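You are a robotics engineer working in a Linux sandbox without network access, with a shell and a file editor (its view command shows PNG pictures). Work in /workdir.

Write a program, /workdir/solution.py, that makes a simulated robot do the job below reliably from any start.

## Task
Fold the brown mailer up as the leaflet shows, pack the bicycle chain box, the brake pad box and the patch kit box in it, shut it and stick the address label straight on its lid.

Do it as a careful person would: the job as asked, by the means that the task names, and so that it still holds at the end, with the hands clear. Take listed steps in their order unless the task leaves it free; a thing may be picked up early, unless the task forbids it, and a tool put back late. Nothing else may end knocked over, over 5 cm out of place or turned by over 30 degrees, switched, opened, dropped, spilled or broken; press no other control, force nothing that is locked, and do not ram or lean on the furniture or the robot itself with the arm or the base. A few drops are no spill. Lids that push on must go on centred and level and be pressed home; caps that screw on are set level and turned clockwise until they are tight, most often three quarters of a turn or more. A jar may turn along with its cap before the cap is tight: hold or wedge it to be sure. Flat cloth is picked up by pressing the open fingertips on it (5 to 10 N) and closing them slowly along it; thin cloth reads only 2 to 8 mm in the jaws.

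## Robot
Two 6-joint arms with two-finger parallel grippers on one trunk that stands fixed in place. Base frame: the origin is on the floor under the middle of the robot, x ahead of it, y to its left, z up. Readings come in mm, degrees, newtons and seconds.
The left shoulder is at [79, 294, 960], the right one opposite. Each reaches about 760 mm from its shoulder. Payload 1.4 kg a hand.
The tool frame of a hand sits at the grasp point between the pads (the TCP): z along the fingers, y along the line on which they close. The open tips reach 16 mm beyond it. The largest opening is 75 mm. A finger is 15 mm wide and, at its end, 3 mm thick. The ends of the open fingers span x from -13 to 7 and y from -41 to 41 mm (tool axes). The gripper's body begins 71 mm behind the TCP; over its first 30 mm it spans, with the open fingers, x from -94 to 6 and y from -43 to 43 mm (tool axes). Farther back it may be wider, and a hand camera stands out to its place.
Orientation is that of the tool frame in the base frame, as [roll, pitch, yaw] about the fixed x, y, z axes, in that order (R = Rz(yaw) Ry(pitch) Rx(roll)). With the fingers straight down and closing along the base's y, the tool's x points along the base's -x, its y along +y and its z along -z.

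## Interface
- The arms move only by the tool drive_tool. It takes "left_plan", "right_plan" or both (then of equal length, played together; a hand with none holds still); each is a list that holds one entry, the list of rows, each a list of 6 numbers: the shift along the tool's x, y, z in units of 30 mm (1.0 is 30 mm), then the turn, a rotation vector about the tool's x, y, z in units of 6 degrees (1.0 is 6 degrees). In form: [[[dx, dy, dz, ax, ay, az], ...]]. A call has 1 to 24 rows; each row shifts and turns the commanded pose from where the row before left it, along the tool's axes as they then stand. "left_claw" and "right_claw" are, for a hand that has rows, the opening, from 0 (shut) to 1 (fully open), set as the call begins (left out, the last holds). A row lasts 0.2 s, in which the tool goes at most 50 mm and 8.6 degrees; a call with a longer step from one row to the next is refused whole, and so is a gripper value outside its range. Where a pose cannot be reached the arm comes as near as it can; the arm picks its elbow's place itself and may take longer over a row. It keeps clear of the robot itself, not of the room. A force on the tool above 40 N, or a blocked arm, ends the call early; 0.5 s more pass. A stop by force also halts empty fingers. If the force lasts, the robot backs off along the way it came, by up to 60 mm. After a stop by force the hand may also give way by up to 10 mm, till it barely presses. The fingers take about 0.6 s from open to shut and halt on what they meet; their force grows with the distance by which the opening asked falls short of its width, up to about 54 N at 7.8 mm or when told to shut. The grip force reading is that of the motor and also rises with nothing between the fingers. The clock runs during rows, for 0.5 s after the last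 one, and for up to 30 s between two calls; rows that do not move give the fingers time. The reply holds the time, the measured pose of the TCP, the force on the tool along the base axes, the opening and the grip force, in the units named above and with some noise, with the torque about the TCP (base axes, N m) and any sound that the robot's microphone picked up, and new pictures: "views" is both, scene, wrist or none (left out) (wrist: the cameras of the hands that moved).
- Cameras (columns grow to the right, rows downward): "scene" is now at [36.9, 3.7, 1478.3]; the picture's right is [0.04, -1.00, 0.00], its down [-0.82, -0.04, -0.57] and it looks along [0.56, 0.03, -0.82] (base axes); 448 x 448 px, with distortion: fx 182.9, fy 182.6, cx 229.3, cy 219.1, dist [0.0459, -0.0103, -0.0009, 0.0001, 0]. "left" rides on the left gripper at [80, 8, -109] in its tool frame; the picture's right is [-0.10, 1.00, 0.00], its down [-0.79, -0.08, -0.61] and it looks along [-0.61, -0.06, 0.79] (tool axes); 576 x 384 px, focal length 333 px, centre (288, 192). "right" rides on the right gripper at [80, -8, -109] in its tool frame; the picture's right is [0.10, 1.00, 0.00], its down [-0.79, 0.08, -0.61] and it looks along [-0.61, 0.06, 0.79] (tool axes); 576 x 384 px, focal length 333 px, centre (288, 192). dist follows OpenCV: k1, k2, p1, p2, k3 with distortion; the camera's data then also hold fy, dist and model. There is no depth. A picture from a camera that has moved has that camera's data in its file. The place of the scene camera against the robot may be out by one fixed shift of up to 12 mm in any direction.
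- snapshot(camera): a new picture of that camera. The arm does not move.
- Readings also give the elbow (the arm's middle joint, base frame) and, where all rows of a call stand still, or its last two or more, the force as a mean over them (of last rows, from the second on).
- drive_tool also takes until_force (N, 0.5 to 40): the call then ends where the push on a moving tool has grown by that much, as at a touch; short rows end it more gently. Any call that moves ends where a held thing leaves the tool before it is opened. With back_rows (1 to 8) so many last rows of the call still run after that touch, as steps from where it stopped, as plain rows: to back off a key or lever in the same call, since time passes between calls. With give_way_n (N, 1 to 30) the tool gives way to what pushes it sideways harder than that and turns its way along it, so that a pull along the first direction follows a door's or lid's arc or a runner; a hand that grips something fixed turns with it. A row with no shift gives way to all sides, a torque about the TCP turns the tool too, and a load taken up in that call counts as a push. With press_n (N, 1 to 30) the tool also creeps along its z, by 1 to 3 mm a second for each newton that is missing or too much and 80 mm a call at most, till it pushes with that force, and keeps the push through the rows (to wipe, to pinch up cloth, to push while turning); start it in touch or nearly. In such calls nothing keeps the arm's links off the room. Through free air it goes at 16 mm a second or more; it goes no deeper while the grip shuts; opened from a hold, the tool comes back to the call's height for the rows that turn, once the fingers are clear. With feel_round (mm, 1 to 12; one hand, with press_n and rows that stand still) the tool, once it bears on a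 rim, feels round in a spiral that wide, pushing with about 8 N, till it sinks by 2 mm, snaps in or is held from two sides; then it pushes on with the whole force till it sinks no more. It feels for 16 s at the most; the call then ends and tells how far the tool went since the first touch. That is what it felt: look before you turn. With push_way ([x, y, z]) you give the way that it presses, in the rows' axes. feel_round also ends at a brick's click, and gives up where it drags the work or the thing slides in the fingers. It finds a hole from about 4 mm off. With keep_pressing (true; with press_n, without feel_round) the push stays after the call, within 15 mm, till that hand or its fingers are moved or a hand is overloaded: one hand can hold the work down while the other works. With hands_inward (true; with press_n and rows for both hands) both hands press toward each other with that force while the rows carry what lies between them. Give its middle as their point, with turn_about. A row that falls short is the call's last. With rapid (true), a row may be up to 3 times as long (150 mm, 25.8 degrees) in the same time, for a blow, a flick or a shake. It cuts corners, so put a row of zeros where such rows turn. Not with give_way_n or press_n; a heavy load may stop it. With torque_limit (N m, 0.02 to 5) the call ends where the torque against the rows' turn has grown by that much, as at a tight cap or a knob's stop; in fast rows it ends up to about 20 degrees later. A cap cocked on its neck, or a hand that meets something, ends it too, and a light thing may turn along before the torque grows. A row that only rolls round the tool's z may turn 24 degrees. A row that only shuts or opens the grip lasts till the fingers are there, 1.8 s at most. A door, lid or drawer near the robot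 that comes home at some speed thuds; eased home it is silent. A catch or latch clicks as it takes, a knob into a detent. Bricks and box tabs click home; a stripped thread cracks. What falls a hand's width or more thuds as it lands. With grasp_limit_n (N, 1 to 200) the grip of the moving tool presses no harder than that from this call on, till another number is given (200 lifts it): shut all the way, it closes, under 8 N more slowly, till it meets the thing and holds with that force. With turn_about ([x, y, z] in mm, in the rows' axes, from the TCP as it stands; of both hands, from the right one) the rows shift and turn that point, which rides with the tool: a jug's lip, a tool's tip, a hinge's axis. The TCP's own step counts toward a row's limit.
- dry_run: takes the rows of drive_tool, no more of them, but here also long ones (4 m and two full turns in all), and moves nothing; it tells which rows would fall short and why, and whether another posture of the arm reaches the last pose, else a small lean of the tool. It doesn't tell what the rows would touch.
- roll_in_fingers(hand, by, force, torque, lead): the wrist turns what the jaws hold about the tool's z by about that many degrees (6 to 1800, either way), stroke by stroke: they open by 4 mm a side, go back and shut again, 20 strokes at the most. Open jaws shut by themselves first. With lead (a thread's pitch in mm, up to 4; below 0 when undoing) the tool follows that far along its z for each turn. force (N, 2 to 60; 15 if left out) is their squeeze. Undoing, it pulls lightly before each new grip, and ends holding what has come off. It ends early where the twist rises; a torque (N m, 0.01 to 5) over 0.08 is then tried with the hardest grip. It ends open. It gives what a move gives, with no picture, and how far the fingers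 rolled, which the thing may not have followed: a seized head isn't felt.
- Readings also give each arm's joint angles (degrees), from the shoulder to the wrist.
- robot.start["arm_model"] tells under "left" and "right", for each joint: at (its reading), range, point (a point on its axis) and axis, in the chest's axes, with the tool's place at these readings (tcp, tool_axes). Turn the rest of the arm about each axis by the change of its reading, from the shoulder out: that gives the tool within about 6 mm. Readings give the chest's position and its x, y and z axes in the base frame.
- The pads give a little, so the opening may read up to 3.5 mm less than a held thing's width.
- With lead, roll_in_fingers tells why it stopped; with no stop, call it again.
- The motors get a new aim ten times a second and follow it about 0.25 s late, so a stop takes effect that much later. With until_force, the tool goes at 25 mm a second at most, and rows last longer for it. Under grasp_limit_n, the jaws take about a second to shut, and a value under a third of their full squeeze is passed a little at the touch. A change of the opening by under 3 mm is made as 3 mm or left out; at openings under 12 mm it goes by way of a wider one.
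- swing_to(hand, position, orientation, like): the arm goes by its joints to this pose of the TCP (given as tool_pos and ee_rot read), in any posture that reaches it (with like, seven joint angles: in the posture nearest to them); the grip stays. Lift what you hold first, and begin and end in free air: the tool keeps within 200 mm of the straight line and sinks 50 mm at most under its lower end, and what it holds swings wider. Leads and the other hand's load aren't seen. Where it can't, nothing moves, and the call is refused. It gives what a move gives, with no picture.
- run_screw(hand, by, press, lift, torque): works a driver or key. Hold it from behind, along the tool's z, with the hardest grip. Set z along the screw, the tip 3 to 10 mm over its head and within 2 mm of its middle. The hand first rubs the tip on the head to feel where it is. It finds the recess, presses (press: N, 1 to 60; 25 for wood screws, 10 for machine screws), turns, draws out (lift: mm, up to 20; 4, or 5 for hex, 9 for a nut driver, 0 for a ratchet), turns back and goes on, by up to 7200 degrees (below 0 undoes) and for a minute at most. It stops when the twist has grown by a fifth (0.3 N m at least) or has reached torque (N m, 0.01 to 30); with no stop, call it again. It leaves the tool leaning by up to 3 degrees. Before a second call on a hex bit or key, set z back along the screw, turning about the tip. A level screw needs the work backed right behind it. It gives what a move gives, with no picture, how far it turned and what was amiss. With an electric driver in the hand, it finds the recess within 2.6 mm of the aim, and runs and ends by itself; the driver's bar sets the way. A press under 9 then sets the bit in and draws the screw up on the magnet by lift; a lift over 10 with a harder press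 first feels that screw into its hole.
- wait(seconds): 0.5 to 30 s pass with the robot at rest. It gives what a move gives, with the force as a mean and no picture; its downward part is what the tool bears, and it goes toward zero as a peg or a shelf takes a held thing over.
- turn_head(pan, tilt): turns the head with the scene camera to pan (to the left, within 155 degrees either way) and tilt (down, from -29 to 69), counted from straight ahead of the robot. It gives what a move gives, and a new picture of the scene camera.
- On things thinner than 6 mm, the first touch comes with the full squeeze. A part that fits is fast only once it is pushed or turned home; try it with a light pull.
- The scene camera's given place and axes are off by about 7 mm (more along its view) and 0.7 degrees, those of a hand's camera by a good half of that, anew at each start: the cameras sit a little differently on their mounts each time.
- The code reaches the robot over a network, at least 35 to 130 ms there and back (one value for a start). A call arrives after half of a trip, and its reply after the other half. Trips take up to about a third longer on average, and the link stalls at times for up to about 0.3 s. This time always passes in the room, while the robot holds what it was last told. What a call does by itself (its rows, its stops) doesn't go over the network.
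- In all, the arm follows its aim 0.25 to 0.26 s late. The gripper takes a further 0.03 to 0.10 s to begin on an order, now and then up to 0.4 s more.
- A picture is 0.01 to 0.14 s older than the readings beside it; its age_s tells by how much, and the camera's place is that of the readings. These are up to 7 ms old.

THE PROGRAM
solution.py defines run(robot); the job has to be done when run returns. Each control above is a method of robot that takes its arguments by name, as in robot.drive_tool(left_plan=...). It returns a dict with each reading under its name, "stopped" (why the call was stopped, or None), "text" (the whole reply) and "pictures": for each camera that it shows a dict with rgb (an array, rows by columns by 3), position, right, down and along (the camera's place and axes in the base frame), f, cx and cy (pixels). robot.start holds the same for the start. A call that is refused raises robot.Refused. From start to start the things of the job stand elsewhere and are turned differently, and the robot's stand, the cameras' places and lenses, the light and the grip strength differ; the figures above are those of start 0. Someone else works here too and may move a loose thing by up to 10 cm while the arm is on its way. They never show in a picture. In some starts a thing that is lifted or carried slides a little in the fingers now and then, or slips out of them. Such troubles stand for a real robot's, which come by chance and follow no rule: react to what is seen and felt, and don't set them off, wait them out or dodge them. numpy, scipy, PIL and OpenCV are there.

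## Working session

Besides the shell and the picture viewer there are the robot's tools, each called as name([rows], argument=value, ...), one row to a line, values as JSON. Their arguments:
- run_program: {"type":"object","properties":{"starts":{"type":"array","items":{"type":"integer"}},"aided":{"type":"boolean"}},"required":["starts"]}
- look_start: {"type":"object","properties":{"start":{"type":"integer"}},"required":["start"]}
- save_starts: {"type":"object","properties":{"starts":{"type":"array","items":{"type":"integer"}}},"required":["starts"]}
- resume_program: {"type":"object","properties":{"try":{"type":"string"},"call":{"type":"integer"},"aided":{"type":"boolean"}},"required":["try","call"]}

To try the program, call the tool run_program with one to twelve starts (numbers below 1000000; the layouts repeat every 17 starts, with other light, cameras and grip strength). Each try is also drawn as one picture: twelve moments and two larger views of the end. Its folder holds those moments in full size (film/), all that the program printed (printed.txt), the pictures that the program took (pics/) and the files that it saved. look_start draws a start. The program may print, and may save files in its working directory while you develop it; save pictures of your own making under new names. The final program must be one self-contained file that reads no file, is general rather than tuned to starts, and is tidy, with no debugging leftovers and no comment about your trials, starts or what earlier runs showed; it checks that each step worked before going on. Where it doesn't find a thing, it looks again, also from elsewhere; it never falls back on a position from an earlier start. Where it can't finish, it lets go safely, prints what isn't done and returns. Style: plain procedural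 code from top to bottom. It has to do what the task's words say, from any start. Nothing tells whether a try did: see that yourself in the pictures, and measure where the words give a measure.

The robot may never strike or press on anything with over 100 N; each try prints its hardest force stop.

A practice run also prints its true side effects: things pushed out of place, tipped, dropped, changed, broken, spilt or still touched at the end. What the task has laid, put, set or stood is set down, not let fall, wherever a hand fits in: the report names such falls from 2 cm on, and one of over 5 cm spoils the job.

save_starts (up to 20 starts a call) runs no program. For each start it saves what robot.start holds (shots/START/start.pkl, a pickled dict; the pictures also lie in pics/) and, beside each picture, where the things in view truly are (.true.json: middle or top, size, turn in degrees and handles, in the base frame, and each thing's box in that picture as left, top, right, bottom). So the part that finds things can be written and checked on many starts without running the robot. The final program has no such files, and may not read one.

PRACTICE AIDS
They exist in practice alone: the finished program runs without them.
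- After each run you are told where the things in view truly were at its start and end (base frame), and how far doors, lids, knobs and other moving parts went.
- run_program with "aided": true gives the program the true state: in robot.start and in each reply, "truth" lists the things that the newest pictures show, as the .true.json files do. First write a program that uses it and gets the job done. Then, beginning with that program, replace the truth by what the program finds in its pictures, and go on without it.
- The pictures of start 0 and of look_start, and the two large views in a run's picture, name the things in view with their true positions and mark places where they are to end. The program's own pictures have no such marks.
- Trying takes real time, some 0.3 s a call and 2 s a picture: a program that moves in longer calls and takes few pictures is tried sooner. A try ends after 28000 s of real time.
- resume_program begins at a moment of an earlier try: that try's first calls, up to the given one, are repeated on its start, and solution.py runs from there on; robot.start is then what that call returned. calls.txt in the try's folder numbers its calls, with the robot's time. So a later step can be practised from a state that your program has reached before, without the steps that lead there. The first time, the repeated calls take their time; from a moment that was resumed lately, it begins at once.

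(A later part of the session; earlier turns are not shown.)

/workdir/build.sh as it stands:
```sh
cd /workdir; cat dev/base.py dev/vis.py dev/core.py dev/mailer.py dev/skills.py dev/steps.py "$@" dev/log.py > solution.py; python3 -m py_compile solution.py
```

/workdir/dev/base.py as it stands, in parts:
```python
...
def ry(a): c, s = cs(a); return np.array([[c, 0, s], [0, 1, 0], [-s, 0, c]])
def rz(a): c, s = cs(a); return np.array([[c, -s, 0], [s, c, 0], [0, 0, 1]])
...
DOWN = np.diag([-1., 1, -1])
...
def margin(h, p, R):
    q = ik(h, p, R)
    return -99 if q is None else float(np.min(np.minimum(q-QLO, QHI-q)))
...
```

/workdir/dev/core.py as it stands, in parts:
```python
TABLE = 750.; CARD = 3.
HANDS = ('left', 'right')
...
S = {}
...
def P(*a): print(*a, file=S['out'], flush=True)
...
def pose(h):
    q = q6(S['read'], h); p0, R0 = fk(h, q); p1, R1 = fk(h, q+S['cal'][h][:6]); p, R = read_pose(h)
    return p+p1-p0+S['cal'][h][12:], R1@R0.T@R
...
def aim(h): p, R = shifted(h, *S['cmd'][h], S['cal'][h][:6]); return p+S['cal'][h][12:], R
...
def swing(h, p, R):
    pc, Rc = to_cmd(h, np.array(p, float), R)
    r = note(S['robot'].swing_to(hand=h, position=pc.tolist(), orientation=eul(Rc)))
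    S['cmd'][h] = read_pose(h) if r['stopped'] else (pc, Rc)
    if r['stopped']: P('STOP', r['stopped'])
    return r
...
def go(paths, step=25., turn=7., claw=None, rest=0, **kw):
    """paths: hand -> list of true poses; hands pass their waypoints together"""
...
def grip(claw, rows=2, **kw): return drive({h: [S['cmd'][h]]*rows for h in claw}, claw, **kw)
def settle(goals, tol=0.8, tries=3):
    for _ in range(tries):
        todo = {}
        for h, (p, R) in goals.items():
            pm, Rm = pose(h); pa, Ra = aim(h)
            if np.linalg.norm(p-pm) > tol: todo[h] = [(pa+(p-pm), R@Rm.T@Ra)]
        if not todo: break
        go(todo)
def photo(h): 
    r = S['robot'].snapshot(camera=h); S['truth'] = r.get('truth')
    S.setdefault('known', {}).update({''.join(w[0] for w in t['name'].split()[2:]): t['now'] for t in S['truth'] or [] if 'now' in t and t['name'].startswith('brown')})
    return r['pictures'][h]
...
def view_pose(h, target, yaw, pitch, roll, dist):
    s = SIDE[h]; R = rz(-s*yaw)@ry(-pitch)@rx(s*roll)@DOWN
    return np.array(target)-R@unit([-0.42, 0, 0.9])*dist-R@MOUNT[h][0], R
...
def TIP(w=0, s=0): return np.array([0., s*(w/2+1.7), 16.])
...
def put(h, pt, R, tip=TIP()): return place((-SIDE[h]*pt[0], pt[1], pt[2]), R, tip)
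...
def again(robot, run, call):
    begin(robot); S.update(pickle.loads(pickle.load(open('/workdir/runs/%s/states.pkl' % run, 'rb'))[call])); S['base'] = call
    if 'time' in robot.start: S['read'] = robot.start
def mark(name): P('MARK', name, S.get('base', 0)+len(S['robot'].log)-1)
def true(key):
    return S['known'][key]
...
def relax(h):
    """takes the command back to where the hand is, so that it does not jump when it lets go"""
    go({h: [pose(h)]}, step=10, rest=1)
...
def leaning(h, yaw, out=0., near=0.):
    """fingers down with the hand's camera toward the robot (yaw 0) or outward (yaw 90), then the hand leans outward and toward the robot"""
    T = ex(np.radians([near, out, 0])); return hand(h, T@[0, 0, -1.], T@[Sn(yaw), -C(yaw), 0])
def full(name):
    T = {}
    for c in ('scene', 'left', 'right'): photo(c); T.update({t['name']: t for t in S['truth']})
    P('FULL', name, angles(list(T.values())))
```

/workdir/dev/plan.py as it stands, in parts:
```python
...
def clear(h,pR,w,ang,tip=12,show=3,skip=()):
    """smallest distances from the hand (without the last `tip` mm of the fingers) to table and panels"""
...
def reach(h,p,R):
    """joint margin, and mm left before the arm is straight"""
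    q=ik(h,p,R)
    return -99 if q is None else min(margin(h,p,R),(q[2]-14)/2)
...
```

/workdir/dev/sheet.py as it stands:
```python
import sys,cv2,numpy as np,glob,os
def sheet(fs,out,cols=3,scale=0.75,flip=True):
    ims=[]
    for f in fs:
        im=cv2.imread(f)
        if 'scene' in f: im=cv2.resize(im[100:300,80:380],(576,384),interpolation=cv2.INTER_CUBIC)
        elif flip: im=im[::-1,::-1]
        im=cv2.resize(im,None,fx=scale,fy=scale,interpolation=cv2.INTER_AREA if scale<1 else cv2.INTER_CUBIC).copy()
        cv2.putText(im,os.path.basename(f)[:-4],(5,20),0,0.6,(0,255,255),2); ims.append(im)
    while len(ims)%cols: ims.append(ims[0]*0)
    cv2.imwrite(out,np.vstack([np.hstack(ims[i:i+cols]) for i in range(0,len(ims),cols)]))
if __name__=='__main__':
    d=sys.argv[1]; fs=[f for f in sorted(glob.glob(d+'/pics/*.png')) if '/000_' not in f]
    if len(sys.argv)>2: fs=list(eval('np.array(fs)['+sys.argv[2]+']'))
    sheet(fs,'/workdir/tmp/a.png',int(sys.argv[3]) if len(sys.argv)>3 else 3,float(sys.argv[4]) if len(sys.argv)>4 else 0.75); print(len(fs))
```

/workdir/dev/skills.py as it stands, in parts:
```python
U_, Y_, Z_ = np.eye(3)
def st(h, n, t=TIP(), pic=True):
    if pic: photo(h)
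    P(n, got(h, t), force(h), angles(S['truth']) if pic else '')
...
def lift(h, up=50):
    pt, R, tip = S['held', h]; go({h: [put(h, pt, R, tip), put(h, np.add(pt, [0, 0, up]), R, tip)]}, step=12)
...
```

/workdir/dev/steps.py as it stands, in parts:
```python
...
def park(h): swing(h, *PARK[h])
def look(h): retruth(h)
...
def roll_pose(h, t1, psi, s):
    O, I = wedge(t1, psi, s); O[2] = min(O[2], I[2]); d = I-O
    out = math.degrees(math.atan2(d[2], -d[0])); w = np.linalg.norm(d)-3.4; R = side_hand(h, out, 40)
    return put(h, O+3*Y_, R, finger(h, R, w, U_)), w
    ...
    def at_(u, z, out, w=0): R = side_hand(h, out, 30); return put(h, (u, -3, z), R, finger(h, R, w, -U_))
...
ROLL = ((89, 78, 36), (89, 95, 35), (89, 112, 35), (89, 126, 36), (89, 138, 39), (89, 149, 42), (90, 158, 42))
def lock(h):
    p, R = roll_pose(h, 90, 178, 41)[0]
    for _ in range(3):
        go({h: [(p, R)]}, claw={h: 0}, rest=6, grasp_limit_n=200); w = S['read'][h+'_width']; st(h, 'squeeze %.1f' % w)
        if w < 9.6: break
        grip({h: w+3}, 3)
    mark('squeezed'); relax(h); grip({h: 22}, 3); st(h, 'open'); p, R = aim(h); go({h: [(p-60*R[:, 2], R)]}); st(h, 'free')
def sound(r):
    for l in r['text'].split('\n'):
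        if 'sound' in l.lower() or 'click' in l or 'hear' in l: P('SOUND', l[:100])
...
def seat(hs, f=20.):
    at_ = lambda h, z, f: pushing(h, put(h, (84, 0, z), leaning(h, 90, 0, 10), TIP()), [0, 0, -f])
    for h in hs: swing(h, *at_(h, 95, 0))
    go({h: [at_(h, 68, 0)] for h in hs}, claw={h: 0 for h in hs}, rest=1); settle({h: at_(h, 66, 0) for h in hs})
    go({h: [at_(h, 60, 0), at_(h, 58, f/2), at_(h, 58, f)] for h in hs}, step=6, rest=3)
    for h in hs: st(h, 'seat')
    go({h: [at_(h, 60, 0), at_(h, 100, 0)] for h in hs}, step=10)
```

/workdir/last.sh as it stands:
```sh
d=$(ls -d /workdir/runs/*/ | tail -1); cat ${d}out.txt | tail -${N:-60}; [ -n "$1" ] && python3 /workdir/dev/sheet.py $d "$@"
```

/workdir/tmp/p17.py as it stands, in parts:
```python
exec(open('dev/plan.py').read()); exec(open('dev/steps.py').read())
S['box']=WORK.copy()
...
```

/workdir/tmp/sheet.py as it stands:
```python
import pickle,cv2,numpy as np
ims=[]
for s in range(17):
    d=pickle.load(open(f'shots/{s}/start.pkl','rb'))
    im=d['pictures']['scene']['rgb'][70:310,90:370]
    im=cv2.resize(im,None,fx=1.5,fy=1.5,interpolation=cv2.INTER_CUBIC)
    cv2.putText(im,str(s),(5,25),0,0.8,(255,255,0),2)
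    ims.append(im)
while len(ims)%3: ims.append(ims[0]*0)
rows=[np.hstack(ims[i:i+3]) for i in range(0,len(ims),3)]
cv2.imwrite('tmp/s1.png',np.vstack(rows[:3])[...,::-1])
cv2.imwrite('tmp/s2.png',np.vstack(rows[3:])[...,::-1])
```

```bash
cd /workdir; N=60 sh last.sh '0:16' 4 0.6
```

```text
low [160.3  -1.9   5.7] [-0.7 -0.8 -0.6] bw=88 fw=88 lbe=69 lfe=69 liw=4 lwt=48 row=90 rwt=80 B[410  86 751] -91 t0
under [140.    1.3   4.9] [-2.6  0.2  0.5] bw=88 fw=88 lbe=69 lfe=69 liw=4 low=10 lwt=48 row=90 rwt=80 B[410  85 751] -91 t0
raise [138.5   1.4  10. ] [-2.9 -1.3  5.3] bw=88 fw=88 lbe=70 lfe=69 liw=4 low=16 lwt=48 row=90 rwt=80 B[410  85 751] -91 t0
raise [135.2   0.2  20. ] [-2.3 -2.   4.6] bw=84 fw=84 lbe=71 lfe=71 liw=4 low=26 lwt=48 row=90 rwt=80 B[410  85 751] -91 t0
raise [119.1  -1.6  38.2] [-1.1 -0.9  3.5] bw=88 fw=88 lbe=85 lfe=85 liw=4 low=56 lwt=48 row=90 rwt=81 B[410  85 751] -91 t0
raise [109.7  -2.4  43.4] [-2.9 -2.3  1.6] bw=88 fw=88 lbe=87 lfe=87 liw=4 low=69 lwt=48 row=90 rwt=81 B[410  85 751] -91 t0
raised [93.6  0.5 49.7] [-1.2  0.   0.6] bw=88 fw=88 lbe=90 lfe=90 liw=4 low=90 lwt=48 row=90 rwt=81 B[410  85 751] -91 t0
over [93.2  2.2 45.9] [-2.9 -0.3  1.2] bw=88 fw=88 lbe=90 lfe=90 liw=4 low=90 lwt=48 row=90 rwt=81 B[410  85 751] -91 t0
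MARK sideup 408
roll 78 [92.5  5.  42.1] [-2.   0.4  1.5] bw=88 fw=88 lbe=90 lfe=90 liw=6 low=90 lwt=64 row=90 rwt=81 B[410  85 751] -91 t0
roll 95 [92.   5.1 41.2] [-1.4  0.2 -0.9] bw=88 fw=88 lbe=90 lfe=90 liw=9 low=90 lwt=79 row=90 rwt=81 B[410  85 751] -91 t0
roll 112 [90.8  4.5 41.2] [-0.6 -0.1 -0.2] bw=88 fw=88 lbe=90 lfe=90 liw=11 low=90 lwt=95 row=90 rwt=81 B[410  85 751] -91 t0
roll 126 [90.2  3.7 43.3] [-1.1  0.8 -2.8] bw=88 fw=88 lbe=90 lfe=90 liw=18 low=90 lwt=99 row=90 rwt=81 B[410  85 751] -91 t0
roll 138 [90.   5.2 36.2] [-1.2  1.5 -3.8] bw=88 fw=88 lbe=90 lfe=90 liw=34 low=90 lwt=99 row=90 rwt=81 B[410  85 751] -91 t0
roll 149 [90.7  4.4 24.3] [ 0.1 -0.3 -3.7] bw=88 fw=88 lbe=90 lfe=90 liw=52 low=90 lwt=99 row=90 rwt=81 B[410  85 751] -91 t0
roll 158 [91.6  4.9 23.7] [-0.1  2.1 -8.2] bw=88 fw=88 lbe=90 lfe=90 liw=59 low=90 lwt=99 row=90 rwt=81 B[410  85 751] -91 t0
MARK rolled 422
squeeze 8.4 [85.3  5.6 24.2] [ 0.1  3.1 -6.4] bw=88 fw=88 lbe=90 lfe=90 liw=111 low=90 lwt=70 row=90 rwt=81 B[410  85 751] -91 t0
MARK squeezed 424
open [85.7  6.  24.3] [0.4 0.7 0.2] bw=88 fw=88 lbe=89 lfe=90 liw=109 low=90 lwt=70 row=90 rwt=81 B[410  85 751] -91 t0
free [ 84.6 -31.4  70.1] [-0.1 -1.1  2.4] bw=88 fw=88 lbe=89 lfe=89 liw=109 low=90 lwt=70 row=90 rwt=81 B[410  85 751] -91 t0
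MARK locked 429
FULL locked bw=88 fw=88 lbe=89 lfe=89 liw=109 low=90 lwt=70 riw=98 row=90 rwt=81 B[410  85 751] -91 t0
box [417.8  82.6 -91.2] bw=88 fw=88 lfe=89 liw=109 low=90 lwt=70 rwt=81 B[410  85 751] -91 t0
MARK parked 436
seat [84.6 -3.4 59.8] [ -0.5   1.1 -21.4] bw=88 fw=88 liw=107 low=90 lwt=71 riw=98 row=90 rwt=81 B[410  85 751] -91 t0
seat [82.8 -4.4 53.1] [ -1.4   1.1 -19.7] bw=88 fw=88 liw=107 low=90 lwt=70 rfe=89 row=90 rwt=90 B[410  85 752] -91 t0
FULL end bw=88 fw=88 liw=107 low=90 lwt=70 rfe=89 rwt=90 B[410  85 751] -91 t0
MARK end 455
16
```

```bash
cd /workdir
cat > dev/e36.py <<'E'
def main(robot):
    again(robot,'060_start12',424); h='left'
    p, R = roll_pose(h, 90, 178, 41)[0]
    for lim, dz in ((25,0),(14,0),(14,-4),(8,-4),(8,-8),(5,-8)):
        go({h: [(p+[0,0,dz], R)]}, claw={h: 0}, rest=3, grasp_limit_n=lim); st(h, 'lim %d %d w %.1f f %.1f' % (lim,dz,S['read'][h+'_width'],S['read'][h+'_gripper_force']))
    relax(h); grip({h: 22}, 3); st(h, 'open'); p, R = aim(h); go({h: [(p-60*R[:, 2], R)]}); st(h, 'free'); mark('free')
E
sh build.sh dev/e36.py
```

```text
(no output)
```

resume_program(try="060_start12", call=424, aided=true)

```text
start 12: the program ran to its end; ended at 544 s after 17 calls; force stops 0; side effects: spares mailer is still touched; picture: runs/061_start12/film.png
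truly, at the start (base frame, mm): brown mailer middle [404.0, 88.0, 751.0], turned -74.0 degrees; bicycle chain box middle [394.0, 456.0, 760.0], turned -21.0 degrees; brown mailer inside top [408.0, 89.0, 753.0], turned -74.0 degrees; brake pad box middle [646.0, 288.0, 759.0], turned -110.0 degrees; patch kit box middle [405.0, -228.0, 760.0], turned 27.0 degrees; address label middle [615.0, -127.0, 826.0], turned -114.0 degrees; brown mailer left wall top middle [363.0, 229.0, 751.0], turned to -0.0 degrees (shut 90.0, open 0.0); brown mailer left inner wall middle [355.0, 258.0, 751.0], turned to -0.0 degrees (shut 90.0, open 0.0); brown mailer left outer wall middle [372.0, 199.0, 751.0], turned to -0.0 degrees (shut 90.0, open 0.0); brown mailer left front ear middle [302.0, 169.0, 751.0], turned to -0.0 degrees (shut 90.0, open 0.0); brown mailer right front ear middle [361.0, -35.0, 751.0], turned to -0.0 degrees (shut 90.0, open 0.0); brown mailer left back ear middle [447.0, 211.0, 751.0], turned to 0.0 degrees (shut 90.0, open 0.0); brown mailer front wall middle [331.0, 67.0, 751.0], turned to 0.0 degrees (shut 90.0, open 0.0); brown mailer right outer wall middle [436.0, -24.0, 751.0], turned to -0.0 degrees (shut 90.0, open 0.0); brown mailer right wall top middle [445.0, -53.0, 751.0], turned to -0.0 degrees (shut 90.0, open 0.0); brown mailer right inner wall middle [453.0, -82.0, 751.0], turned to -0.0 degrees (shut 90.0, open 0.0)
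truly, at the end (base frame, mm): brown mailer middle [410.0, 85.0, 751.0], turned -91.0 degrees; brown mailer inside top [414.0, 85.0, 753.0], turned -91.0 degrees; brake pad box middle [646.0, 288.0, 759.0], turned -110.0 degrees; patch kit box middle [405.0, -228.0, 760.0], turned 27.0 degrees; address label middle [615.0, -127.0, 825.0], turned -114.0 degrees; brown mailer left wall top middle [412.0, 170.0, 807.0], turned to 79.8 degrees (shut 90.0, open 0.0); brown mailer right inner wall middle [408.0, 4.0, 781.0], turned to 98.4 degrees (shut 90.0, open 0.0); brown mailer left front ear middle [384.0, 171.0, 778.0], turned to 89.4 degrees (shut 90.0, open 0.0); brown mailer right outer wall middle [408.0, -3.0, 779.0], turned to 89.5 degrees (shut 90.0, open 0.0); brown mailer front wall middle [361.0, 86.0, 779.0], turned to 89.3 degrees (shut 90.0, open 0.0); brown mailer back wall middle [459.0, 84.0, 779.0], turned to 89.3 degrees (shut 90.0, open 0.0); brown mailer left inner wall middle [412.0, 167.0, 781.0], turned to 99.4 degrees (shut 90.0, open 0.0); brown mailer left outer wall middle [412.0, 174.0, 779.0], turned to 89.6 degrees (shut 90.0, open 0.0); brown mailer right wall top middle [408.0, 0.0, 807.0], turned to 80.7 degrees (shut 90.0, open 0.0); brown mailer left lid wing middle [464.0, 181.0, 854.0], turned to -1.2 degrees (shut 90.0, open 0.0); brown mailer lid middle [461.0, 84.0, 854.0], turned to -0.9 degrees (shut 90.0, open 0.0)
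truly, parts that move: brown mailer left wall top turns from 90 (shut) to 0 (open) degrees: -0 at the start, -0 to 99.4 on the way, 79.8 at the end; brown mailer left inner wall turns from 90 (shut) to 0 (open) degrees: -0 at the start, -0 to 110.6 on the way, 99.4 at the end; brown mailer left outer wall turns from 90 (shut) to 0 (open) degrees: -0 at the start, -0 to 90.4 on the way, 89.6 at the end; brown mailer left front ear turns from 90 (shut) to 0 (open) degrees: -0 at the start, -0 to 90 on the way, 89.4 at the end; brown mailer right front ear turns from 90 (shut) to 0 (open) degrees: -0 at the start, -0 to -0 on the way, -0 at the end; brown mailer left back ear turns from 90 (shut) to 0 (open) degrees: 0 at the start, 0 to 90 on the way, 89.4 at the end; brown mailer front wall turns from 90 (shut) to 0 (open) degrees: 0 at the start, 0 to 89.3 on the way, 89.3 at the end; brown mailer right outer wall turns from 90 (shut) to 0 (open) degrees: -0 at the start, -0 to 89.5 on the way, 89.5 at the end
```

```bash
cd /workdir; N=60 sh last.sh
```

```text
lim 25 0 w 8.8 f 26.2 [84.8  5.5 24.2] [-0.5  2.6 -6.5] bw=88 fw=88 lbe=90 lfe=90 liw=110 low=90 lwt=70 riw=98 row=90 rwt=81 B[410  85 751] -91 t0
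lim 14 0 w 9.1 f 13.3 [85.3  5.8 24.1] [-1.8  4.7 -6.7] bw=88 fw=88 lbe=90 lfe=90 liw=110 low=90 lwt=70 riw=98 row=90 rwt=81 B[410  85 751] -91 t0
lim 14 -4 w 9.1 f 13.5 [84.8  5.6 24. ] [ -2.2   6.3 -11. ] bw=88 fw=88 lbe=90 lfe=90 liw=110 low=90 lwt=70 riw=98 row=90 rwt=81 B[410  85 751] -91 t0
lim 8 -4 w 9.4 f 8.3 [84.5  6.3 22.6] [-2.2  5.  -8.9] bw=88 fw=88 lbe=90 lfe=90 liw=101 low=90 lwt=79 riw=98 row=90 rwt=81 B[410  85 751] -91 t0
SOUND heard: click
lim 8 -8 w 9.4 f 7.4 [84.4  7.3 20.5] [-1.7  5.3 -8.7] bw=89 fw=89 lbe=90 lfe=90 liw=100 low=90 lwt=80 riw=98 row=90 rwt=81 B[410  85 751] -91 t0
lim 5 -8 w 9.4 f 8.6 [84.4  7.3 20.4] [ -1.5   4.8 -10.1] bw=89 fw=89 lbe=90 lfe=90 liw=100 low=90 lwt=80 riw=98 row=90 rwt=81 B[410  85 751] -91 t0
open [84.4  7.4 20.6] [ 0.9  0.6 -0.3] bw=89 fw=89 lbe=89 lfe=89 liw=99 low=90 lwt=80 riw=98 row=90 rwt=81 B[410  85 751] -91 t0
free [ 82.9 -30.1  65.7] [-0.7 -0.7  1.2] bw=89 fw=89 lbe=89 lfe=89 liw=99 low=90 lwt=80 riw=98 row=90 rwt=81 B[410  85 751] -91 t0
MARK free 441
```

```bash
cd /workdir
python3 - <<'E'
import json,glob
for f in glob.glob('shots/12/pics/*scene*.true.json')[:1]:
    T=json.load(open(f)); T=T if isinstance(T,list) else T.get('things',T)
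    for t in T:
        if 'wall' in t['name'] or 'ear' in t['name'] or 'wing' in t['name']: continue
        print(t)
E
ls shots/12/pics; python3 - <<'E'
import json,glob,numpy as np
for s in range(17):
    T={}
    for f in glob.glob(f'/workdir/shots/{s}/pics/*.true.json'):
        L=json.load(open(f)); L=L if isinstance(L,list) else L.get('things',L)
        for t in L: T[t['name']]=t
    print(s,*['%s(%d,%d,%d)'%(k[:5],*T[k]['centre'][:2],T[k]['yaw']) for k in ('brown mailer','bicycle chain box','brake pad box','patch kit box','address label') if k in T], [k for k in T if not k.startswith(('brown','bicycle','brake pad','patch kit','address'))])
E
```

```text
{'name': 'brown mailer', 'centre': [404.0, 88.0, 751.0], 'size': [176.0, 98.0, 3.0], 'yaw': -74.0, 'tilt': 0, 'foot_top_z': [750.0, 753.0], 'box': [207, 228, 255, 255]}
{'name': 'bicycle chain box', 'centre': [394.0, 456.0, 760.0], 'size': [95.0, 45.0, 20.0], 'yaw': -21.0, 'tilt': 0, 'foot_top_z': [750.0, 770.0], 'box': [121, 212, 150, 237]}
{'name': 'brown mailer inside', 'top': [408.0, 89.0, 753.0], 'size': [132.0, 71.0], 'yaw': -74.0}
{'name': 'brake pad box', 'centre': [646.0, 288.0, 759.0], 'size': [70.0, 42.0, 18.0], 'yaw': -110.0, 'tilt': 0, 'foot_top_z': [750.0, 768.0], 'box': [190, 176, 207, 187]}
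{'name': 'patch kit box', 'centre': [405.0, -228.0, 760.0], 'size': [75.0, 38.0, 20.0], 'yaw': 27.0, 'tilt': 0, 'foot_top_z': [750.0, 770.0], 'box': [311, 245, 331, 270]}
{'name': 'address label', 'centre': [615.0, -127.0, 826.0], 'size': [85.0, 60.0, 0.0], 'yaw': -114.0, 'tilt': 0, 'foot_top_z': [825.0, 826.0]}
000_left.json
000_left.png
000_left.true.json
000_right.json
000_right.png
000_right.true.json
000_scene.json
000_scene.png
000_scene.true.json
0 brown(489,-9,-64) bicyc(526,278,155) brake(481,412,-81) patch(412,-264,-2) addre(525,-269,-106) []
1 brown(370,-9,-98) bicyc(367,281,-141) brake(512,241,-166) patch(328,-309,170) addre(419,-367,-91) []
2 brown(465,-18,-94) bicyc(426,272,103) patch(453,-437,0) addre(599,-314,-80) []
3 brown(450,140,-102) bicyc(445,431,139) brake(559,384,-171) patch(432,-236,15) addre(669,-158,-82) ['paint shaker start button']
4 brown(482,-6,-100) bicyc(457,357,-156) brake(651,264,140) patch(435,-379,-4) addre(579,-228,-112) []
5 brown(442,130,-99) bicyc(641,286,112) brake(359,370,-67) patch(485,-286,-64) addre(558,-169,-76) []
6 brown(541,146,138) bicyc(530,422,-112) brake(626,315,-103) patch(444,-169,-140) addre(648,-226,-87) ['paint shaker start button', 'shaker hood', 'shaker carriage']
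7 brown(444,-48,-53) bicyc(360,280,-56) brake(469,208,-97) patch(326,-269,-115) addre(441,-313,-92) ['label feeder']
8 brown(466,161,-124) bicyc(405,350,107) brake(566,394,160) patch(435,-244,12) addre(553,-142,-93) ['paint shaker start button', 'shaker hood', 'shaker carriage', 'label feeder']
9 brown(490,159,-114) bicyc(536,423,92) brake(377,361,-174) patch(438,-170,-178) addre(536,-156,-124) []
10 brown(461,36,-112) bicyc(598,227,-74) brake(435,343,155) patch(403,-285,75) addre(525,-355,-92) []
11 brown(390,61,-80) bicyc(605,243,168) brake(434,372,129) patch(333,-180,99) addre(600,-177,-57) []
12 brown(404,88,-74) bicyc(394,456,-21) brake(646,288,-110) patch(405,-228,27) addre(615,-127,-114) []
13 brown(439,161,-124) bicyc(384,372,-35) brake(538,500,80) patch(389,-115,11) addre(532,-206,-56) []
14 brown(391,9,-75) bicyc(347,275,164) brake(479,351,74) patch(298,-409,-71) addre(509,-216,-91) []
15 brown(424,14,-76) bicyc(395,282,-135) brake(511,257,-126) patch(389,-343,155) addre(590,-299,-68) []
16 brown(437,65,-80) bicyc(420,349,0) brake(551,368,-85) patch(367,-165,-62) addre(537,-157,-111) ['paint shaker start button', 'shaker hood', 'shaker carriage', 'label feeder']
```

```bash
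cd /workdir; cat > tmp/p20.py <<'E'
exec(open('dev/plan.py').read()); exec(open('dev/steps.py').read())
A=dict(fw=89,bw=89,rfe=90,lfe=90,rbe=90,lbe=90,row=90,low=90,rwt=90,lwt=90,riw=90,liw=90,l=0,tf=0)
for b in ([418,88,-90],[430,0,-90]):
  S['box']=np.array(b,float)
  for out,near,y in ((15,6,0),(15,6,-4),(15,10,-2),(20,6,-4),(25,8,-4)):
    R=leaning('left',90,out,near)
    print('chain',out,near,y,[ (round(reach('left',*put('left',(0,y+dy,z),R))),clear('left',put('left',(0,y+dy,z),R),w,A,3,2)) for z,w,dy in ((8,53,0),(70,45,-6))])
  for h in HANDS:
    for near in (35,42):
      R=leaning(h,0,0,near); print(h,near,[(round(reach(h,*put(h,(27,2,z),R))),clear(h,put(h,(27,2,z),R),w,A,3,2)) for z,w in ((29,50),(75,42))])
E
python3 tmp/p20.py; ls runs/001* runs/002* runs/003* 2>/dev/null | head -30
```

```text
chain 15 6 0 [(45, 'tf/m5 -24 fw/f- -1'), (43, 'l/f+ 17 tf/f+ 17')]
chain 15 6 -4 [(45, 'tf/m5 -21 fw/f- -1'), (44, 'fw/f- 18 l/f+ 21')]
chain 15 10 -2 [(48, 'tf/m5 -9 fw/f- -1'), (46, 'fw/f- 17 l/f+ 24')]
chain 20 6 -4 [(47, 'tf/m5 -20 fw/f- -1'), (46, 'fw/f- 17 l/f+ 21')]
chain 25 8 -4 [(50, 'tf/m5 -14 fw/f- -1'), (49, 'fw/f- 16 l/f+ 23')]
left 35 [(50, 'l/f+ 3 llw/f+ 4'), (54, 'tf/f+ 4 l/f+ 18')]
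left 42 [(44, 'lwt/f+ 10 liw/f+ 10'), (46, 'tf/f+ 17 l/f+ 29')]
right 35 [(36, 'l/f- 3 rlw/f- 4'), (34, 'tf/f- 4 l/f- 18')]
right 42 [(39, 'riw/f- 10 rwt/f- 10'), (38, 'tf/f- 17 l/f+ 29')]
chain 15 6 0 [(35, 'tf/m5 -18 fw/f- -1'), (33, 'l/f+ 17 tf/f+ 17')]
chain 15 6 -4 [(35, 'tf/m5 -15 fw/f- -1'), (34, 'fw/f- 18 l/f+ 21')]
chain 15 10 -2 [(38, 'tf/m5 -3 fw/f- -1'), (36, 'fw/f- 17 l/f+ 24')]
chain 20 6 -4 [(38, 'tf/m5 -13 fw/f- -1'), (36, 'fw/f- 17 l/f+ 21')]
chain 25 8 -4 [(42, 'tf/m5 -6 fw/f- -1'), (40, 'fw/f- 16 l/f+ 23')]
left 35 [(46, 'l/f+ 3 llw/f+ 4'), (44, 'tf/f+ 4 l/f+ 18')]
left 42 [(49, 'liw/f+ 10 lwt/f+ 10'), (48, 'tf/f+ 17 l/f+ 29')]
right 35 [(46, 'l/f- 3 rlw/f- 4'), (44, 'tf/f- 4 l/f- 18')]
right 42 [(49, 'riw/f- 10 rwt/f- 10'), (48, 'tf/f- 17 l/f+ 29')]
runs/002_start1:
pics

runs/003_start16:
calls.txt
film
film.png
pics
printed.txt
solution.py
```

```bash
cd /workdir; cat > tmp/p20.py <<'E'
exec(open('dev/plan.py').read()); exec(open('dev/steps.py').read())
A=dict(fw=89,bw=89,rfe=90,lfe=90,rbe=90,lbe=90,row=90,low=90,rwt=90,lwt=90,riw=90,liw=90,l=0,tf=0)
for b in ([418,88,-90],[430,0,-90]):
  S['box']=np.array(b,float)
  for out,near,y in ((10,12,8),(10,15,11),(20,15,11),(0,15,11),(30,15,11)):
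    R=leaning('left',90,out,near)
    print('chain',out,near,y,[ (round(reach('left',*put('left',(0,y+dy,z),R))),clear('left',put('left',(0,y+dy,z),R),w,A,3,3)) for z,w,dy in ((18,52,0),(45,45,-4))])
E
python3 tmp/p20.py; python3 - <<'E'
import cv2,json,glob
ims=[]
for s in (7,1,14,16):
    im=cv2.imread(f'/workdir/shots/{s}/pics/000_scene.png'); L=json.load(open(f'/workdir/shots/{s}/pics/000_scene.true.json')); L=L if isinstance(L,list) else L['things']
    b=[t for t in L if t['name']=='address label'][0]['box']; cx,cy=(b[0]+b[2])//2,(b[1]+b[3])//2
    ims.append(cv2.resize(im[cy-45:cy+45,cx-45:cx+45],None,fx=4,fy=4,interpolation=cv2.INTER_CUBIC))
    print([t for t in L if 'feeder' in t['name'] or 'label' in t['name']])
cv2.imwrite('/workdir/tmp/a.png',cv2.hconcat(ims))
E
```

```text
chain 10 12 8 [(45, 'tf/m5 -7 fw/f- 2 l/f+ 6'), (45, 'l/f+ 14 fw/f- 15 rlw/f+ 16')]
chain 10 15 11 [(47, 'tf/m5 -1 fw/f- 1 l/f+ 7'), (46, 'l/f+ 14 fw/f- 15 bw/f+ 17')]
chain 20 15 11 [(50, 'fw/f- -1 tf/m5 3 l/f+ 6'), (50, 'l/f+ 14 fw/f- 14 bw/f+ 16')]
chain 0 15 11 [(42, 'rwt/f- 1 fw/f- 1 riw/f- 2'), (42, 'l/f+ 15 rlw/f+ 15 fw/f- 16')]
chain 30 15 11 [(53, 'fw/f- -1 tf/m5 2 l/f+ 5'), (53, 'fw/f- 12 l/f+ 13 bw/f+ 16')]
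chain 10 12 8 [(34, 'tf/m5 -1 fw/f- 2 l/f+ 6'), (34, 'l/f+ 14 fw/f- 15 rlw/f+ 16')]
chain 10 15 11 [(36, 'fw/f- 1 tf/m5 6 l/f+ 7'), (35, 'l/f+ 14 fw/f- 15 bw/f+ 17')]
chain 20 15 11 [(41, 'fw/f- -1 l/f+ 6 bw/f+ 7'), (41, 'l/f+ 14 fw/f- 14 bw/f+ 16')]
chain 0 15 11 [(29, 'rwt/f- 1 fw/f- 1 riw/f- 2'), (29, 'l/f+ 15 rlw/f+ 15 fw/f- 16')]
chain 30 15 11 [(46, 'fw/f- -1 l/f+ 5 bw/f+ 7'), (45, 'fw/f- 12 l/f+ 13 bw/f+ 16')]
[{'name': 'address label', 'centre': [441.0, -313.0, 826.0], 'size': [85.0, 60.0, 0.0], 'yaw': -92.0, 'tilt': 0, 'foot_top_z': [825.0, 826.0], 'box': [302, 186, 322, 201]}, {'name': 'label feeder', 'centre': [494.0, -315.0, 787.0], 'size': [120.0, 118.0, 75.0], 'yaw': -92.0, 'tilt': 0, 'foot_top_z': [750.0, 825.0], 'box': [289, 179, 333, 204]}]
[{'name': 'address label', 'centre': [419.0, -367.0, 826.0], 'size': [85.0, 60.0, 0.0], 'yaw': -91.0, 'tilt': 0, 'foot_top_z': [825.0, 826.0], 'box': [304, 196, 330, 210]}]Traceback (most recent call last):
  File "<stdin>", line 5, in <module>
KeyError: 'box'
```

View /workdir/tmp/a.png

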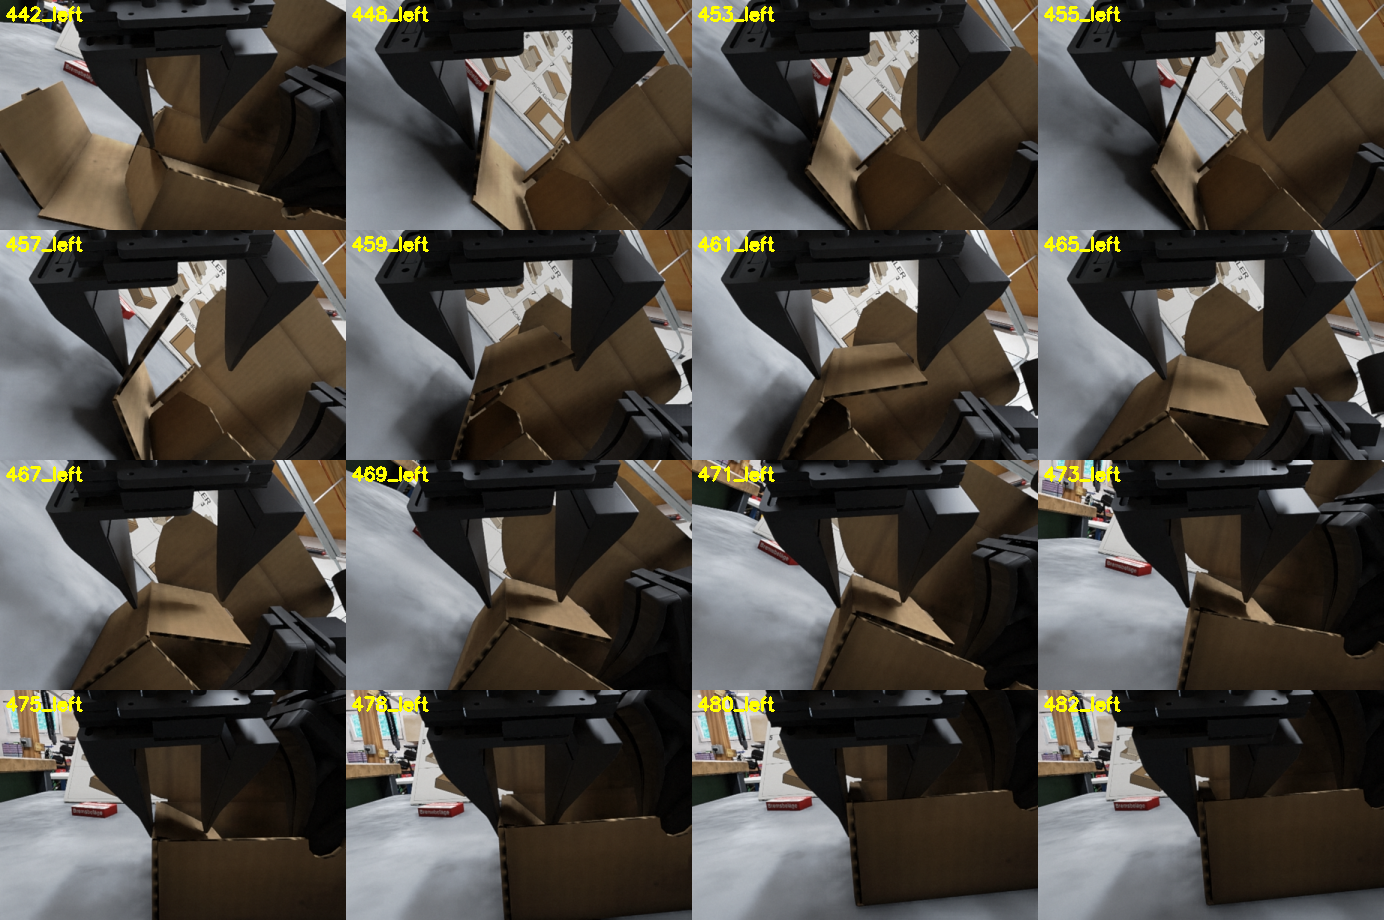

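```bash
cd /workdir; python3 - <<'E'
s=open('dev/steps.py').read()
a=s.index("def lock(h):"); b=s.index("def sound(r):")
s=s[:a]+'''def lock(h):
    p, R = roll_pose(h, 90, 178, 41)[0]
    for _ in range(3):
        go({h: [(p, R)]}, claw={h: 0}, rest=6, grasp_limit_n=200); w = S['read'][h+'_width']; st(h, 'squeeze %.1f' % w)
        if w > 9.6: grip({h: w+3}, 3); continue
        for dz in (4, 8, 10): go({h: [(p-dz*Z_, R)]}, claw={h: 0}, rest=3, grasp_limit_n=8)
        break
    mark('squeezed'); relax(h); grip({h: 22}, 3, grasp_limit_n=200); st(h, 'open'); p, R = aim(h); go({h: [(p-60*R[:, 2], R)]}); st(h, 'free')
'''+s[b:]
s+='''ITEMS = {'chain': ('left', 95, 45, 20), 'brake': ('left', 70, 42, 18), 'patch': ('right', 75, 38, 20)}
def item(name):
    photo('scene'); t = [t for t in S['truth'] if name in t['name'] and 'box' in t['name']][0]; P(name, t['centre'], t['yaw'], t['tilt']); return np.array([*t['centre'][:2], t['yaw']])
def over(h, b, lean, z):
    """the hand over a box, jaws across it"""
    options = [(np.array([b[0], b[1], TABLE+z])-R@TIP(), R) for R in (rz(b[2]+k)@ry(-lean)@DOWN for k in (0, 180))]
    return max(options, key=lambda pR: margin(h, *pR))
def pick(name, lean):
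    h, L, w, H = ITEMS[name]; b = item(name); p, R = over(h, b, lean, 9); P('margin', margin(h, p, R))
    swing(h, p+90*Z_, R); go({h: [(p+25*Z_, R)]}, claw={h: 75}); settle({h: (p+25*Z_, R)}); go({h: [(p+aim(h)[0]-pose(h)[0], R)]}, step=10, rest=1)
    grip({h: 0}, 6, grasp_limit_n=14); P('picked', S['read'][h+'_width'], S['read'][h+'_gripper_force'], pose(h)[0]-p, S['read'][h+'_wrist_force']); go({h: [(p+120*Z_, R)]}); P('lifted', S['read'][h+'_width'], S['read'][h+'_wrist_force'], pose(h)[0]-p)
def stow(name, pt, R, back):
    h, L, w, H = ITEMS[name]; at_ = lambda dy, z: put(h, (pt[0], pt[1]+dy, z), R)
    swing(h, *at_(-back-25, 125)); go({h: [at_(-back, 80)]}); settle({h: at_(-back, 80)}); e = aim(h)[0]-pose(h)[0]; st(h, 'above')
    go({h: [(at_(-back*s, pt[2]+(80-pt[2])*s)[0]+e*[1, 1, max(s, .3)], R) for s in (.5, 0)]}, step=8, rest=1); st(h, 'down')
    relax(h); grip({h: w+7}, 3); p, R = aim(h); go({h: [(p-25*R[:, 2], R), at_(-back-10, 100)]}, step=12); st(h, 'left it'); item(name); park(h)
def pack():
    pick('chain', 12); stow('chain', (0, 12, 18), leaning('left', 90, 12, 15), 10); mark('chain')
    pick('brake', 40); stow('brake', (27, 4, 32), leaning('left', 0, 0, 40), 6); mark('brake')
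    pick('patch', 40); stow('patch', (27, 4, 32), leaning('right', 0, 0, 40), 6); mark('patch')
'''
open('dev/steps.py','w').write(s)
E
cat > dev/e37.py <<'E'
def main(robot):
    again(robot,'061_start12',441); h='left'
    park(h); lift('right', 70); park('right'); look('scene')
    seat(['left']); park('left'); seat(['right']); park('right'); full('seated'); mark('seated')
    for yaw,pitch,dist in ((0,25,260),(70,40,230)):
        swing('right',*view_pose('right',[615,-127,826],yaw,pitch,0,dist)); grip({'right':75}); photo('right'); P([t for t in S['truth'] if 'label' in t['name']])
    park('right')
    pack(); full('packed')
E
sh build.sh dev/e37.py
```

```text
(no output)
```

resume_program(try="061_start12", call=441, aided=true)

```text
start 12: the program ran to its end; ended at 613 s after 56 calls; force stops 0; side effects: none; picture: runs/062_start12/film.png
truly, at the start (base frame, mm): brown mailer middle [404.0, 88.0, 751.0], turned -74.0 degrees; bicycle chain box middle [394.0, 456.0, 760.0], turned -21.0 degrees; brown mailer inside top [408.0, 89.0, 753.0], turned -74.0 degrees; brake pad box middle [646.0, 288.0, 759.0], turned -110.0 degrees; patch kit box middle [405.0, -228.0, 760.0], turned 27.0 degrees; address label middle [615.0, -127.0, 826.0], turned -114.0 degrees; brown mailer left wall top middle [363.0, 229.0, 751.0], turned to -0.0 degrees (shut 90.0, open 0.0); brown mailer left inner wall middle [355.0, 258.0, 751.0], turned to -0.0 degrees (shut 90.0, open 0.0); brown mailer left outer wall middle [372.0, 199.0, 751.0], turned to -0.0 degrees (shut 90.0, open 0.0); brown mailer left front ear middle [302.0, 169.0, 751.0], turned to -0.0 degrees (shut 90.0, open 0.0); brown mailer right front ear middle [361.0, -35.0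, 751.0], turned to -0.0 degrees (shut 90.0, open 0.0); brown mailer left back ear middle [447.0, 211.0, 751.0], turned to 0.0 degrees (shut 90.0, open 0.0); brown mailer front wall middle [331.0, 67.0, 751.0], turned to 0.0 degrees (shut 90.0, open 0.0); brown mailer right outer wall middle [436.0, -24.0, 751.0], turned to -0.0 degrees (shut 90.0, open 0.0); brown mailer right wall top middle [445.0, -53.0, 751.0], turned to -0.0 degrees (shut 90.0, open 0.0); brown mailer right inner wall middle [453.0, -82.0, 751.0], turned to -0.0 degrees (shut 90.0, open 0.0)
truly, at the end (base frame, mm): brown mailer middle [414.0, 51.0, 751.0], turned -105.0 degrees; bicycle chain box middle [424.0, 76.0, 763.0], turned -87.0 degrees; brown mailer inside top [417.0, 50.0, 753.0], turned -105.0 degrees; brake pad box middle [646.0, 288.0, 759.0], turned -110.0 degrees; patch kit box middle [405.0, -228.0, 760.0], turned 27.0 degrees; address label middle [615.0, -127.0, 825.0], turned -114.0 degrees; brown mailer left wall top middle [436.0, 134.0, 806.0], turned to 90.0 degrees (shut 90.0, open 0.0); brown mailer left outer wall middle [437.0, 137.0, 779.0], turned to 89.5 degrees (shut 90.0, open 0.0); brown mailer left inner wall middle [435.0, 130.0, 780.0], turned to 89.3 degrees (shut 90.0, open 0.0); brown mailer front wall middle [366.0, 64.0, 779.0], turned to 89.6 degrees (shut 90.0, open 0.0); brown mailer left lid wing middle [489.0, 131.0, 854.0], turned to -1.3 degrees (shut 90.0, open 0.0); brown mailer right lid wing middle [438.0, -56.0, 854.0], turned to -1.3 degrees (shut 90.0, open 0.0); brown mailer right wall top middle [391.0, -31.0, 806.0], turned to 90.2 degrees (shut 90.0, open 0.0); brown mailer tuck flap middle [466.0, 37.0, 925.0], turned to -0.0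 degrees (shut 90.0, open 0.0); brown mailer right outer wall middle [390.0, -34.0, 779.0], turned to 89.5 degrees (shut 90.0, open 0.0); brown mailer right inner wall middle [392.0, -27.0, 780.0], turned to 89.0 degrees (shut 90.0, open 0.0)
truly, parts that move: brown mailer left wall top turns from 90 (shut) to 0 (open) degrees: -0 at the start, -0 to 90 on the way, 90 at the end; brown mailer left inner wall turns from 90 (shut) to 0 (open) degrees: -0 at the start, -0 to 110.6 on the way, 89.3 at the end; brown mailer left outer wall turns from 90 (shut) to 0 (open) degrees: -0 at the start, -0 to 90.1 on the way, 89.5 at the end; brown mailer left front ear turns from 90 (shut) to 0 (open) degrees: -0 at the start, -0 to 89.6 on the way, 89.4 at the end; brown mailer right front ear turns from 90 (shut) to 0 (open) degrees: -0 at the start, -0 to -0 on the way, -0 at the end; brown mailer left back ear turns from 90 (shut) to 0 (open) degrees: 0 at the start, 0 to 0 on the way, 0 at the end; brown mailer front wall turns from 90 (shut) to 0 (open) degrees: 0 at the start, 0 to 89.9 on the way, 89.6 at the end; brown mailer right outer wall turns from 90 (shut) to 0 (open) degrees: -0 at the start, -0 to 89.5 on the way, 89.5 at the end
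```

```bash
cd /workdir; N=60 sh last.sh '6:30' 5 0.5
```

```text
box [417.8  82.6 -91.2] bw=89 fw=89 lfe=89 liw=99 low=90 lwt=80 rwt=81 B[410  85 751] -91 t0
seat [84.9 -3.1 57.7] [  0.9  -0.3 -20.4] bw=89 fw=89 liw=89 low=90 lwt=90 riw=98 row=90 rwt=81 B[410  85 752] -91 t0
seat [83.2 -4.2 53. ] [ -0.2  -0.6 -20.1] bw=89 fw=89 liw=89 low=90 lwt=90 row=90 rwt=90 B[410  85 752] -91 t0
FULL seated bw=89 fw=89 liw=89 low=90 lwt=90 row=90 rwt=90 B[410  85 751] -91 t0
MARK seated 466
[{'name': 'address label', 'centre': [615.0, -127.0, 825.0], 'size': [85.0, 60.0, 0.0], 'yaw': -114.0, 'tilt': 0, 'foot_top_z': [825.0, 826.0]}, {'name': 'label feeder', 'centre': [663.0, -149.0, 787.0], 'size': [120.0, 118.0, 75.0], 'yaw': -114.0, 'tilt': 0, 'foot_top_z': [750.0, 825.0]}]
[{'name': 'address label', 'centre': [615.0, -127.0, 825.0], 'size': [85.0, 60.0, 0.0], 'yaw': -114.0, 'tilt': 0, 'foot_top_z': [825.0, 826.0]}, {'name': 'label feeder', 'centre': [663.0, -149.0, 787.0], 'size': [120.0, 118.0, 75.0], 'yaw': -114.0, 'tilt': 0, 'foot_top_z': [750.0, 825.0]}]
chain [394.0, 456.0, 760.0] -21.0 0
margin 59.62662958465816
picked 44.4 15.2 [ 2.7  1.  -0.4] [-0.5, -0.3, -0.4]
lifted 44.4 [-0.8, -1.0, -3.3] [ -5.   -3.1 112.3]
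above [-0.4  4.3 81.5] [ 0.2 -2.1  2.3] bw=90 fw=89 lfe=89 liw=89 low=90 lwt=90 rwt=90 B[424  47 751] -109 t0
down [-2.4 15.2 27.2] [-0.8  1.6 -1.9] bw=90 fw=90 lfe=89 liw=89 low=90 lwt=90 riw=89 rwt=90 B[415  51 751] -106 t0
left it [ 2.2 -8.3 96.7] [-1.2  1.2  0.9] bw=89 fw=90 lfe=89 liw=89 low=90 lwt=90 rwt=90 B[414  51 751] -105 t0
chain [424.0, 76.0, 763.0] -87.0 0
MARK chain 495
brake [646.0, 288.0, 759.0] -110.0 0
margin -99
 pick('brake', 40); stow('brake', (27, 4, 32), leaning('left', 0, 0, 40), 6); mark('brake')
    ~~~~^^^^^^^^^^^^^
  File "solution.py", line 603, in pick
    swing(h, p+90*Z_, R); go({h: [(p+25*Z_, R)]}, claw={h: 75}); settle({h: (p+25*Z_, R)}); go({h: [(p+aim(h)[0]-pose(h)[0], R)]}, step=10, rest=1)
    ~~~~~^^^^^^^^^^^^^^^
  File "solution.py", line 156, in swing
    r = note(S['robot'].swing_to(hand=h, position=pc.tolist(), orientation=eul(Rc)))
             ~~~~~~~~~~~~~~~~~~~^^^^^^^^^^^^^^^^^^^^^^^^^^^^^^^^^^^^^^^^^^^^^^^^^^^
  File "solution.py", line 634, in g
    s.state(); r = f(**k); s.log.append((n, k, r)); return r
                   ~^^^^^
    return self._answer()
           ~~~~~~~~~~~~^^
Refused: it found no way there; nothing moved

9
```

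View /workdir/tmp/a.png

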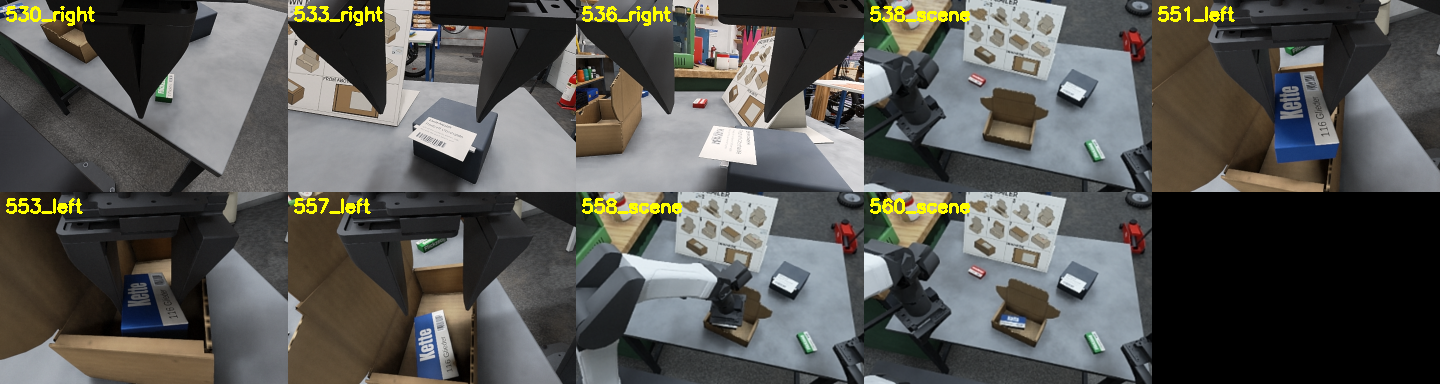

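```bash
cd /workdir; python3 - <<'E'
import cv2
a=cv2.imread('runs/062_start12/pics/533_right.png')[170:380,200:460]; b=cv2.imread('runs/062_start12/pics/536_right.png')[174:384,200:460]
cv2.imwrite('tmp/a.png',cv2.resize(cv2.hconcat([a,b]),None,fx=2.6,fy=2.6,interpolation=cv2.INTER_CUBIC))
E
```

```text
(no output)
```

View /workdir/tmp/a.png

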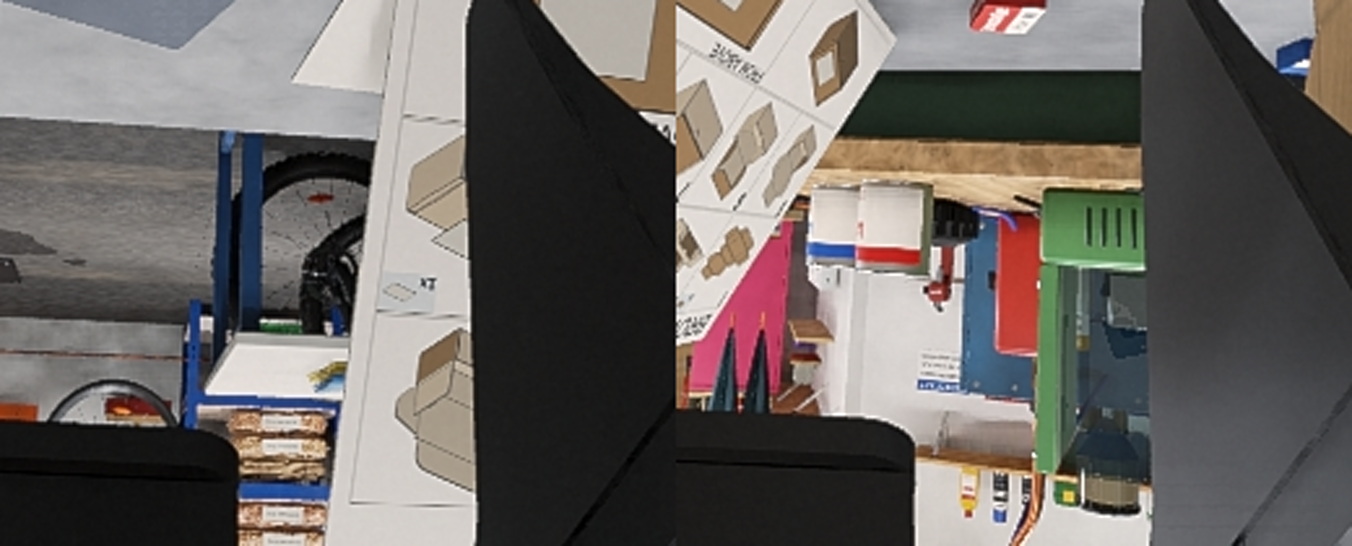

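```bash
cd /workdir; python3 - <<'E'
import cv2
f=lambda n: cv2.imread('runs/062_start12/pics/%s_right.png'%n)[::-1,::-1]
a=f(533)[190:380,220:440]; b=f(536)[194:384,220:440]
cv2.imwrite('tmp/a.png',cv2.resize(cv2.hconcat([a,b]),None,fx=2.6,fy=2.6,interpolation=cv2.INTER_CUBIC))
E
```

```text
(no output)
```

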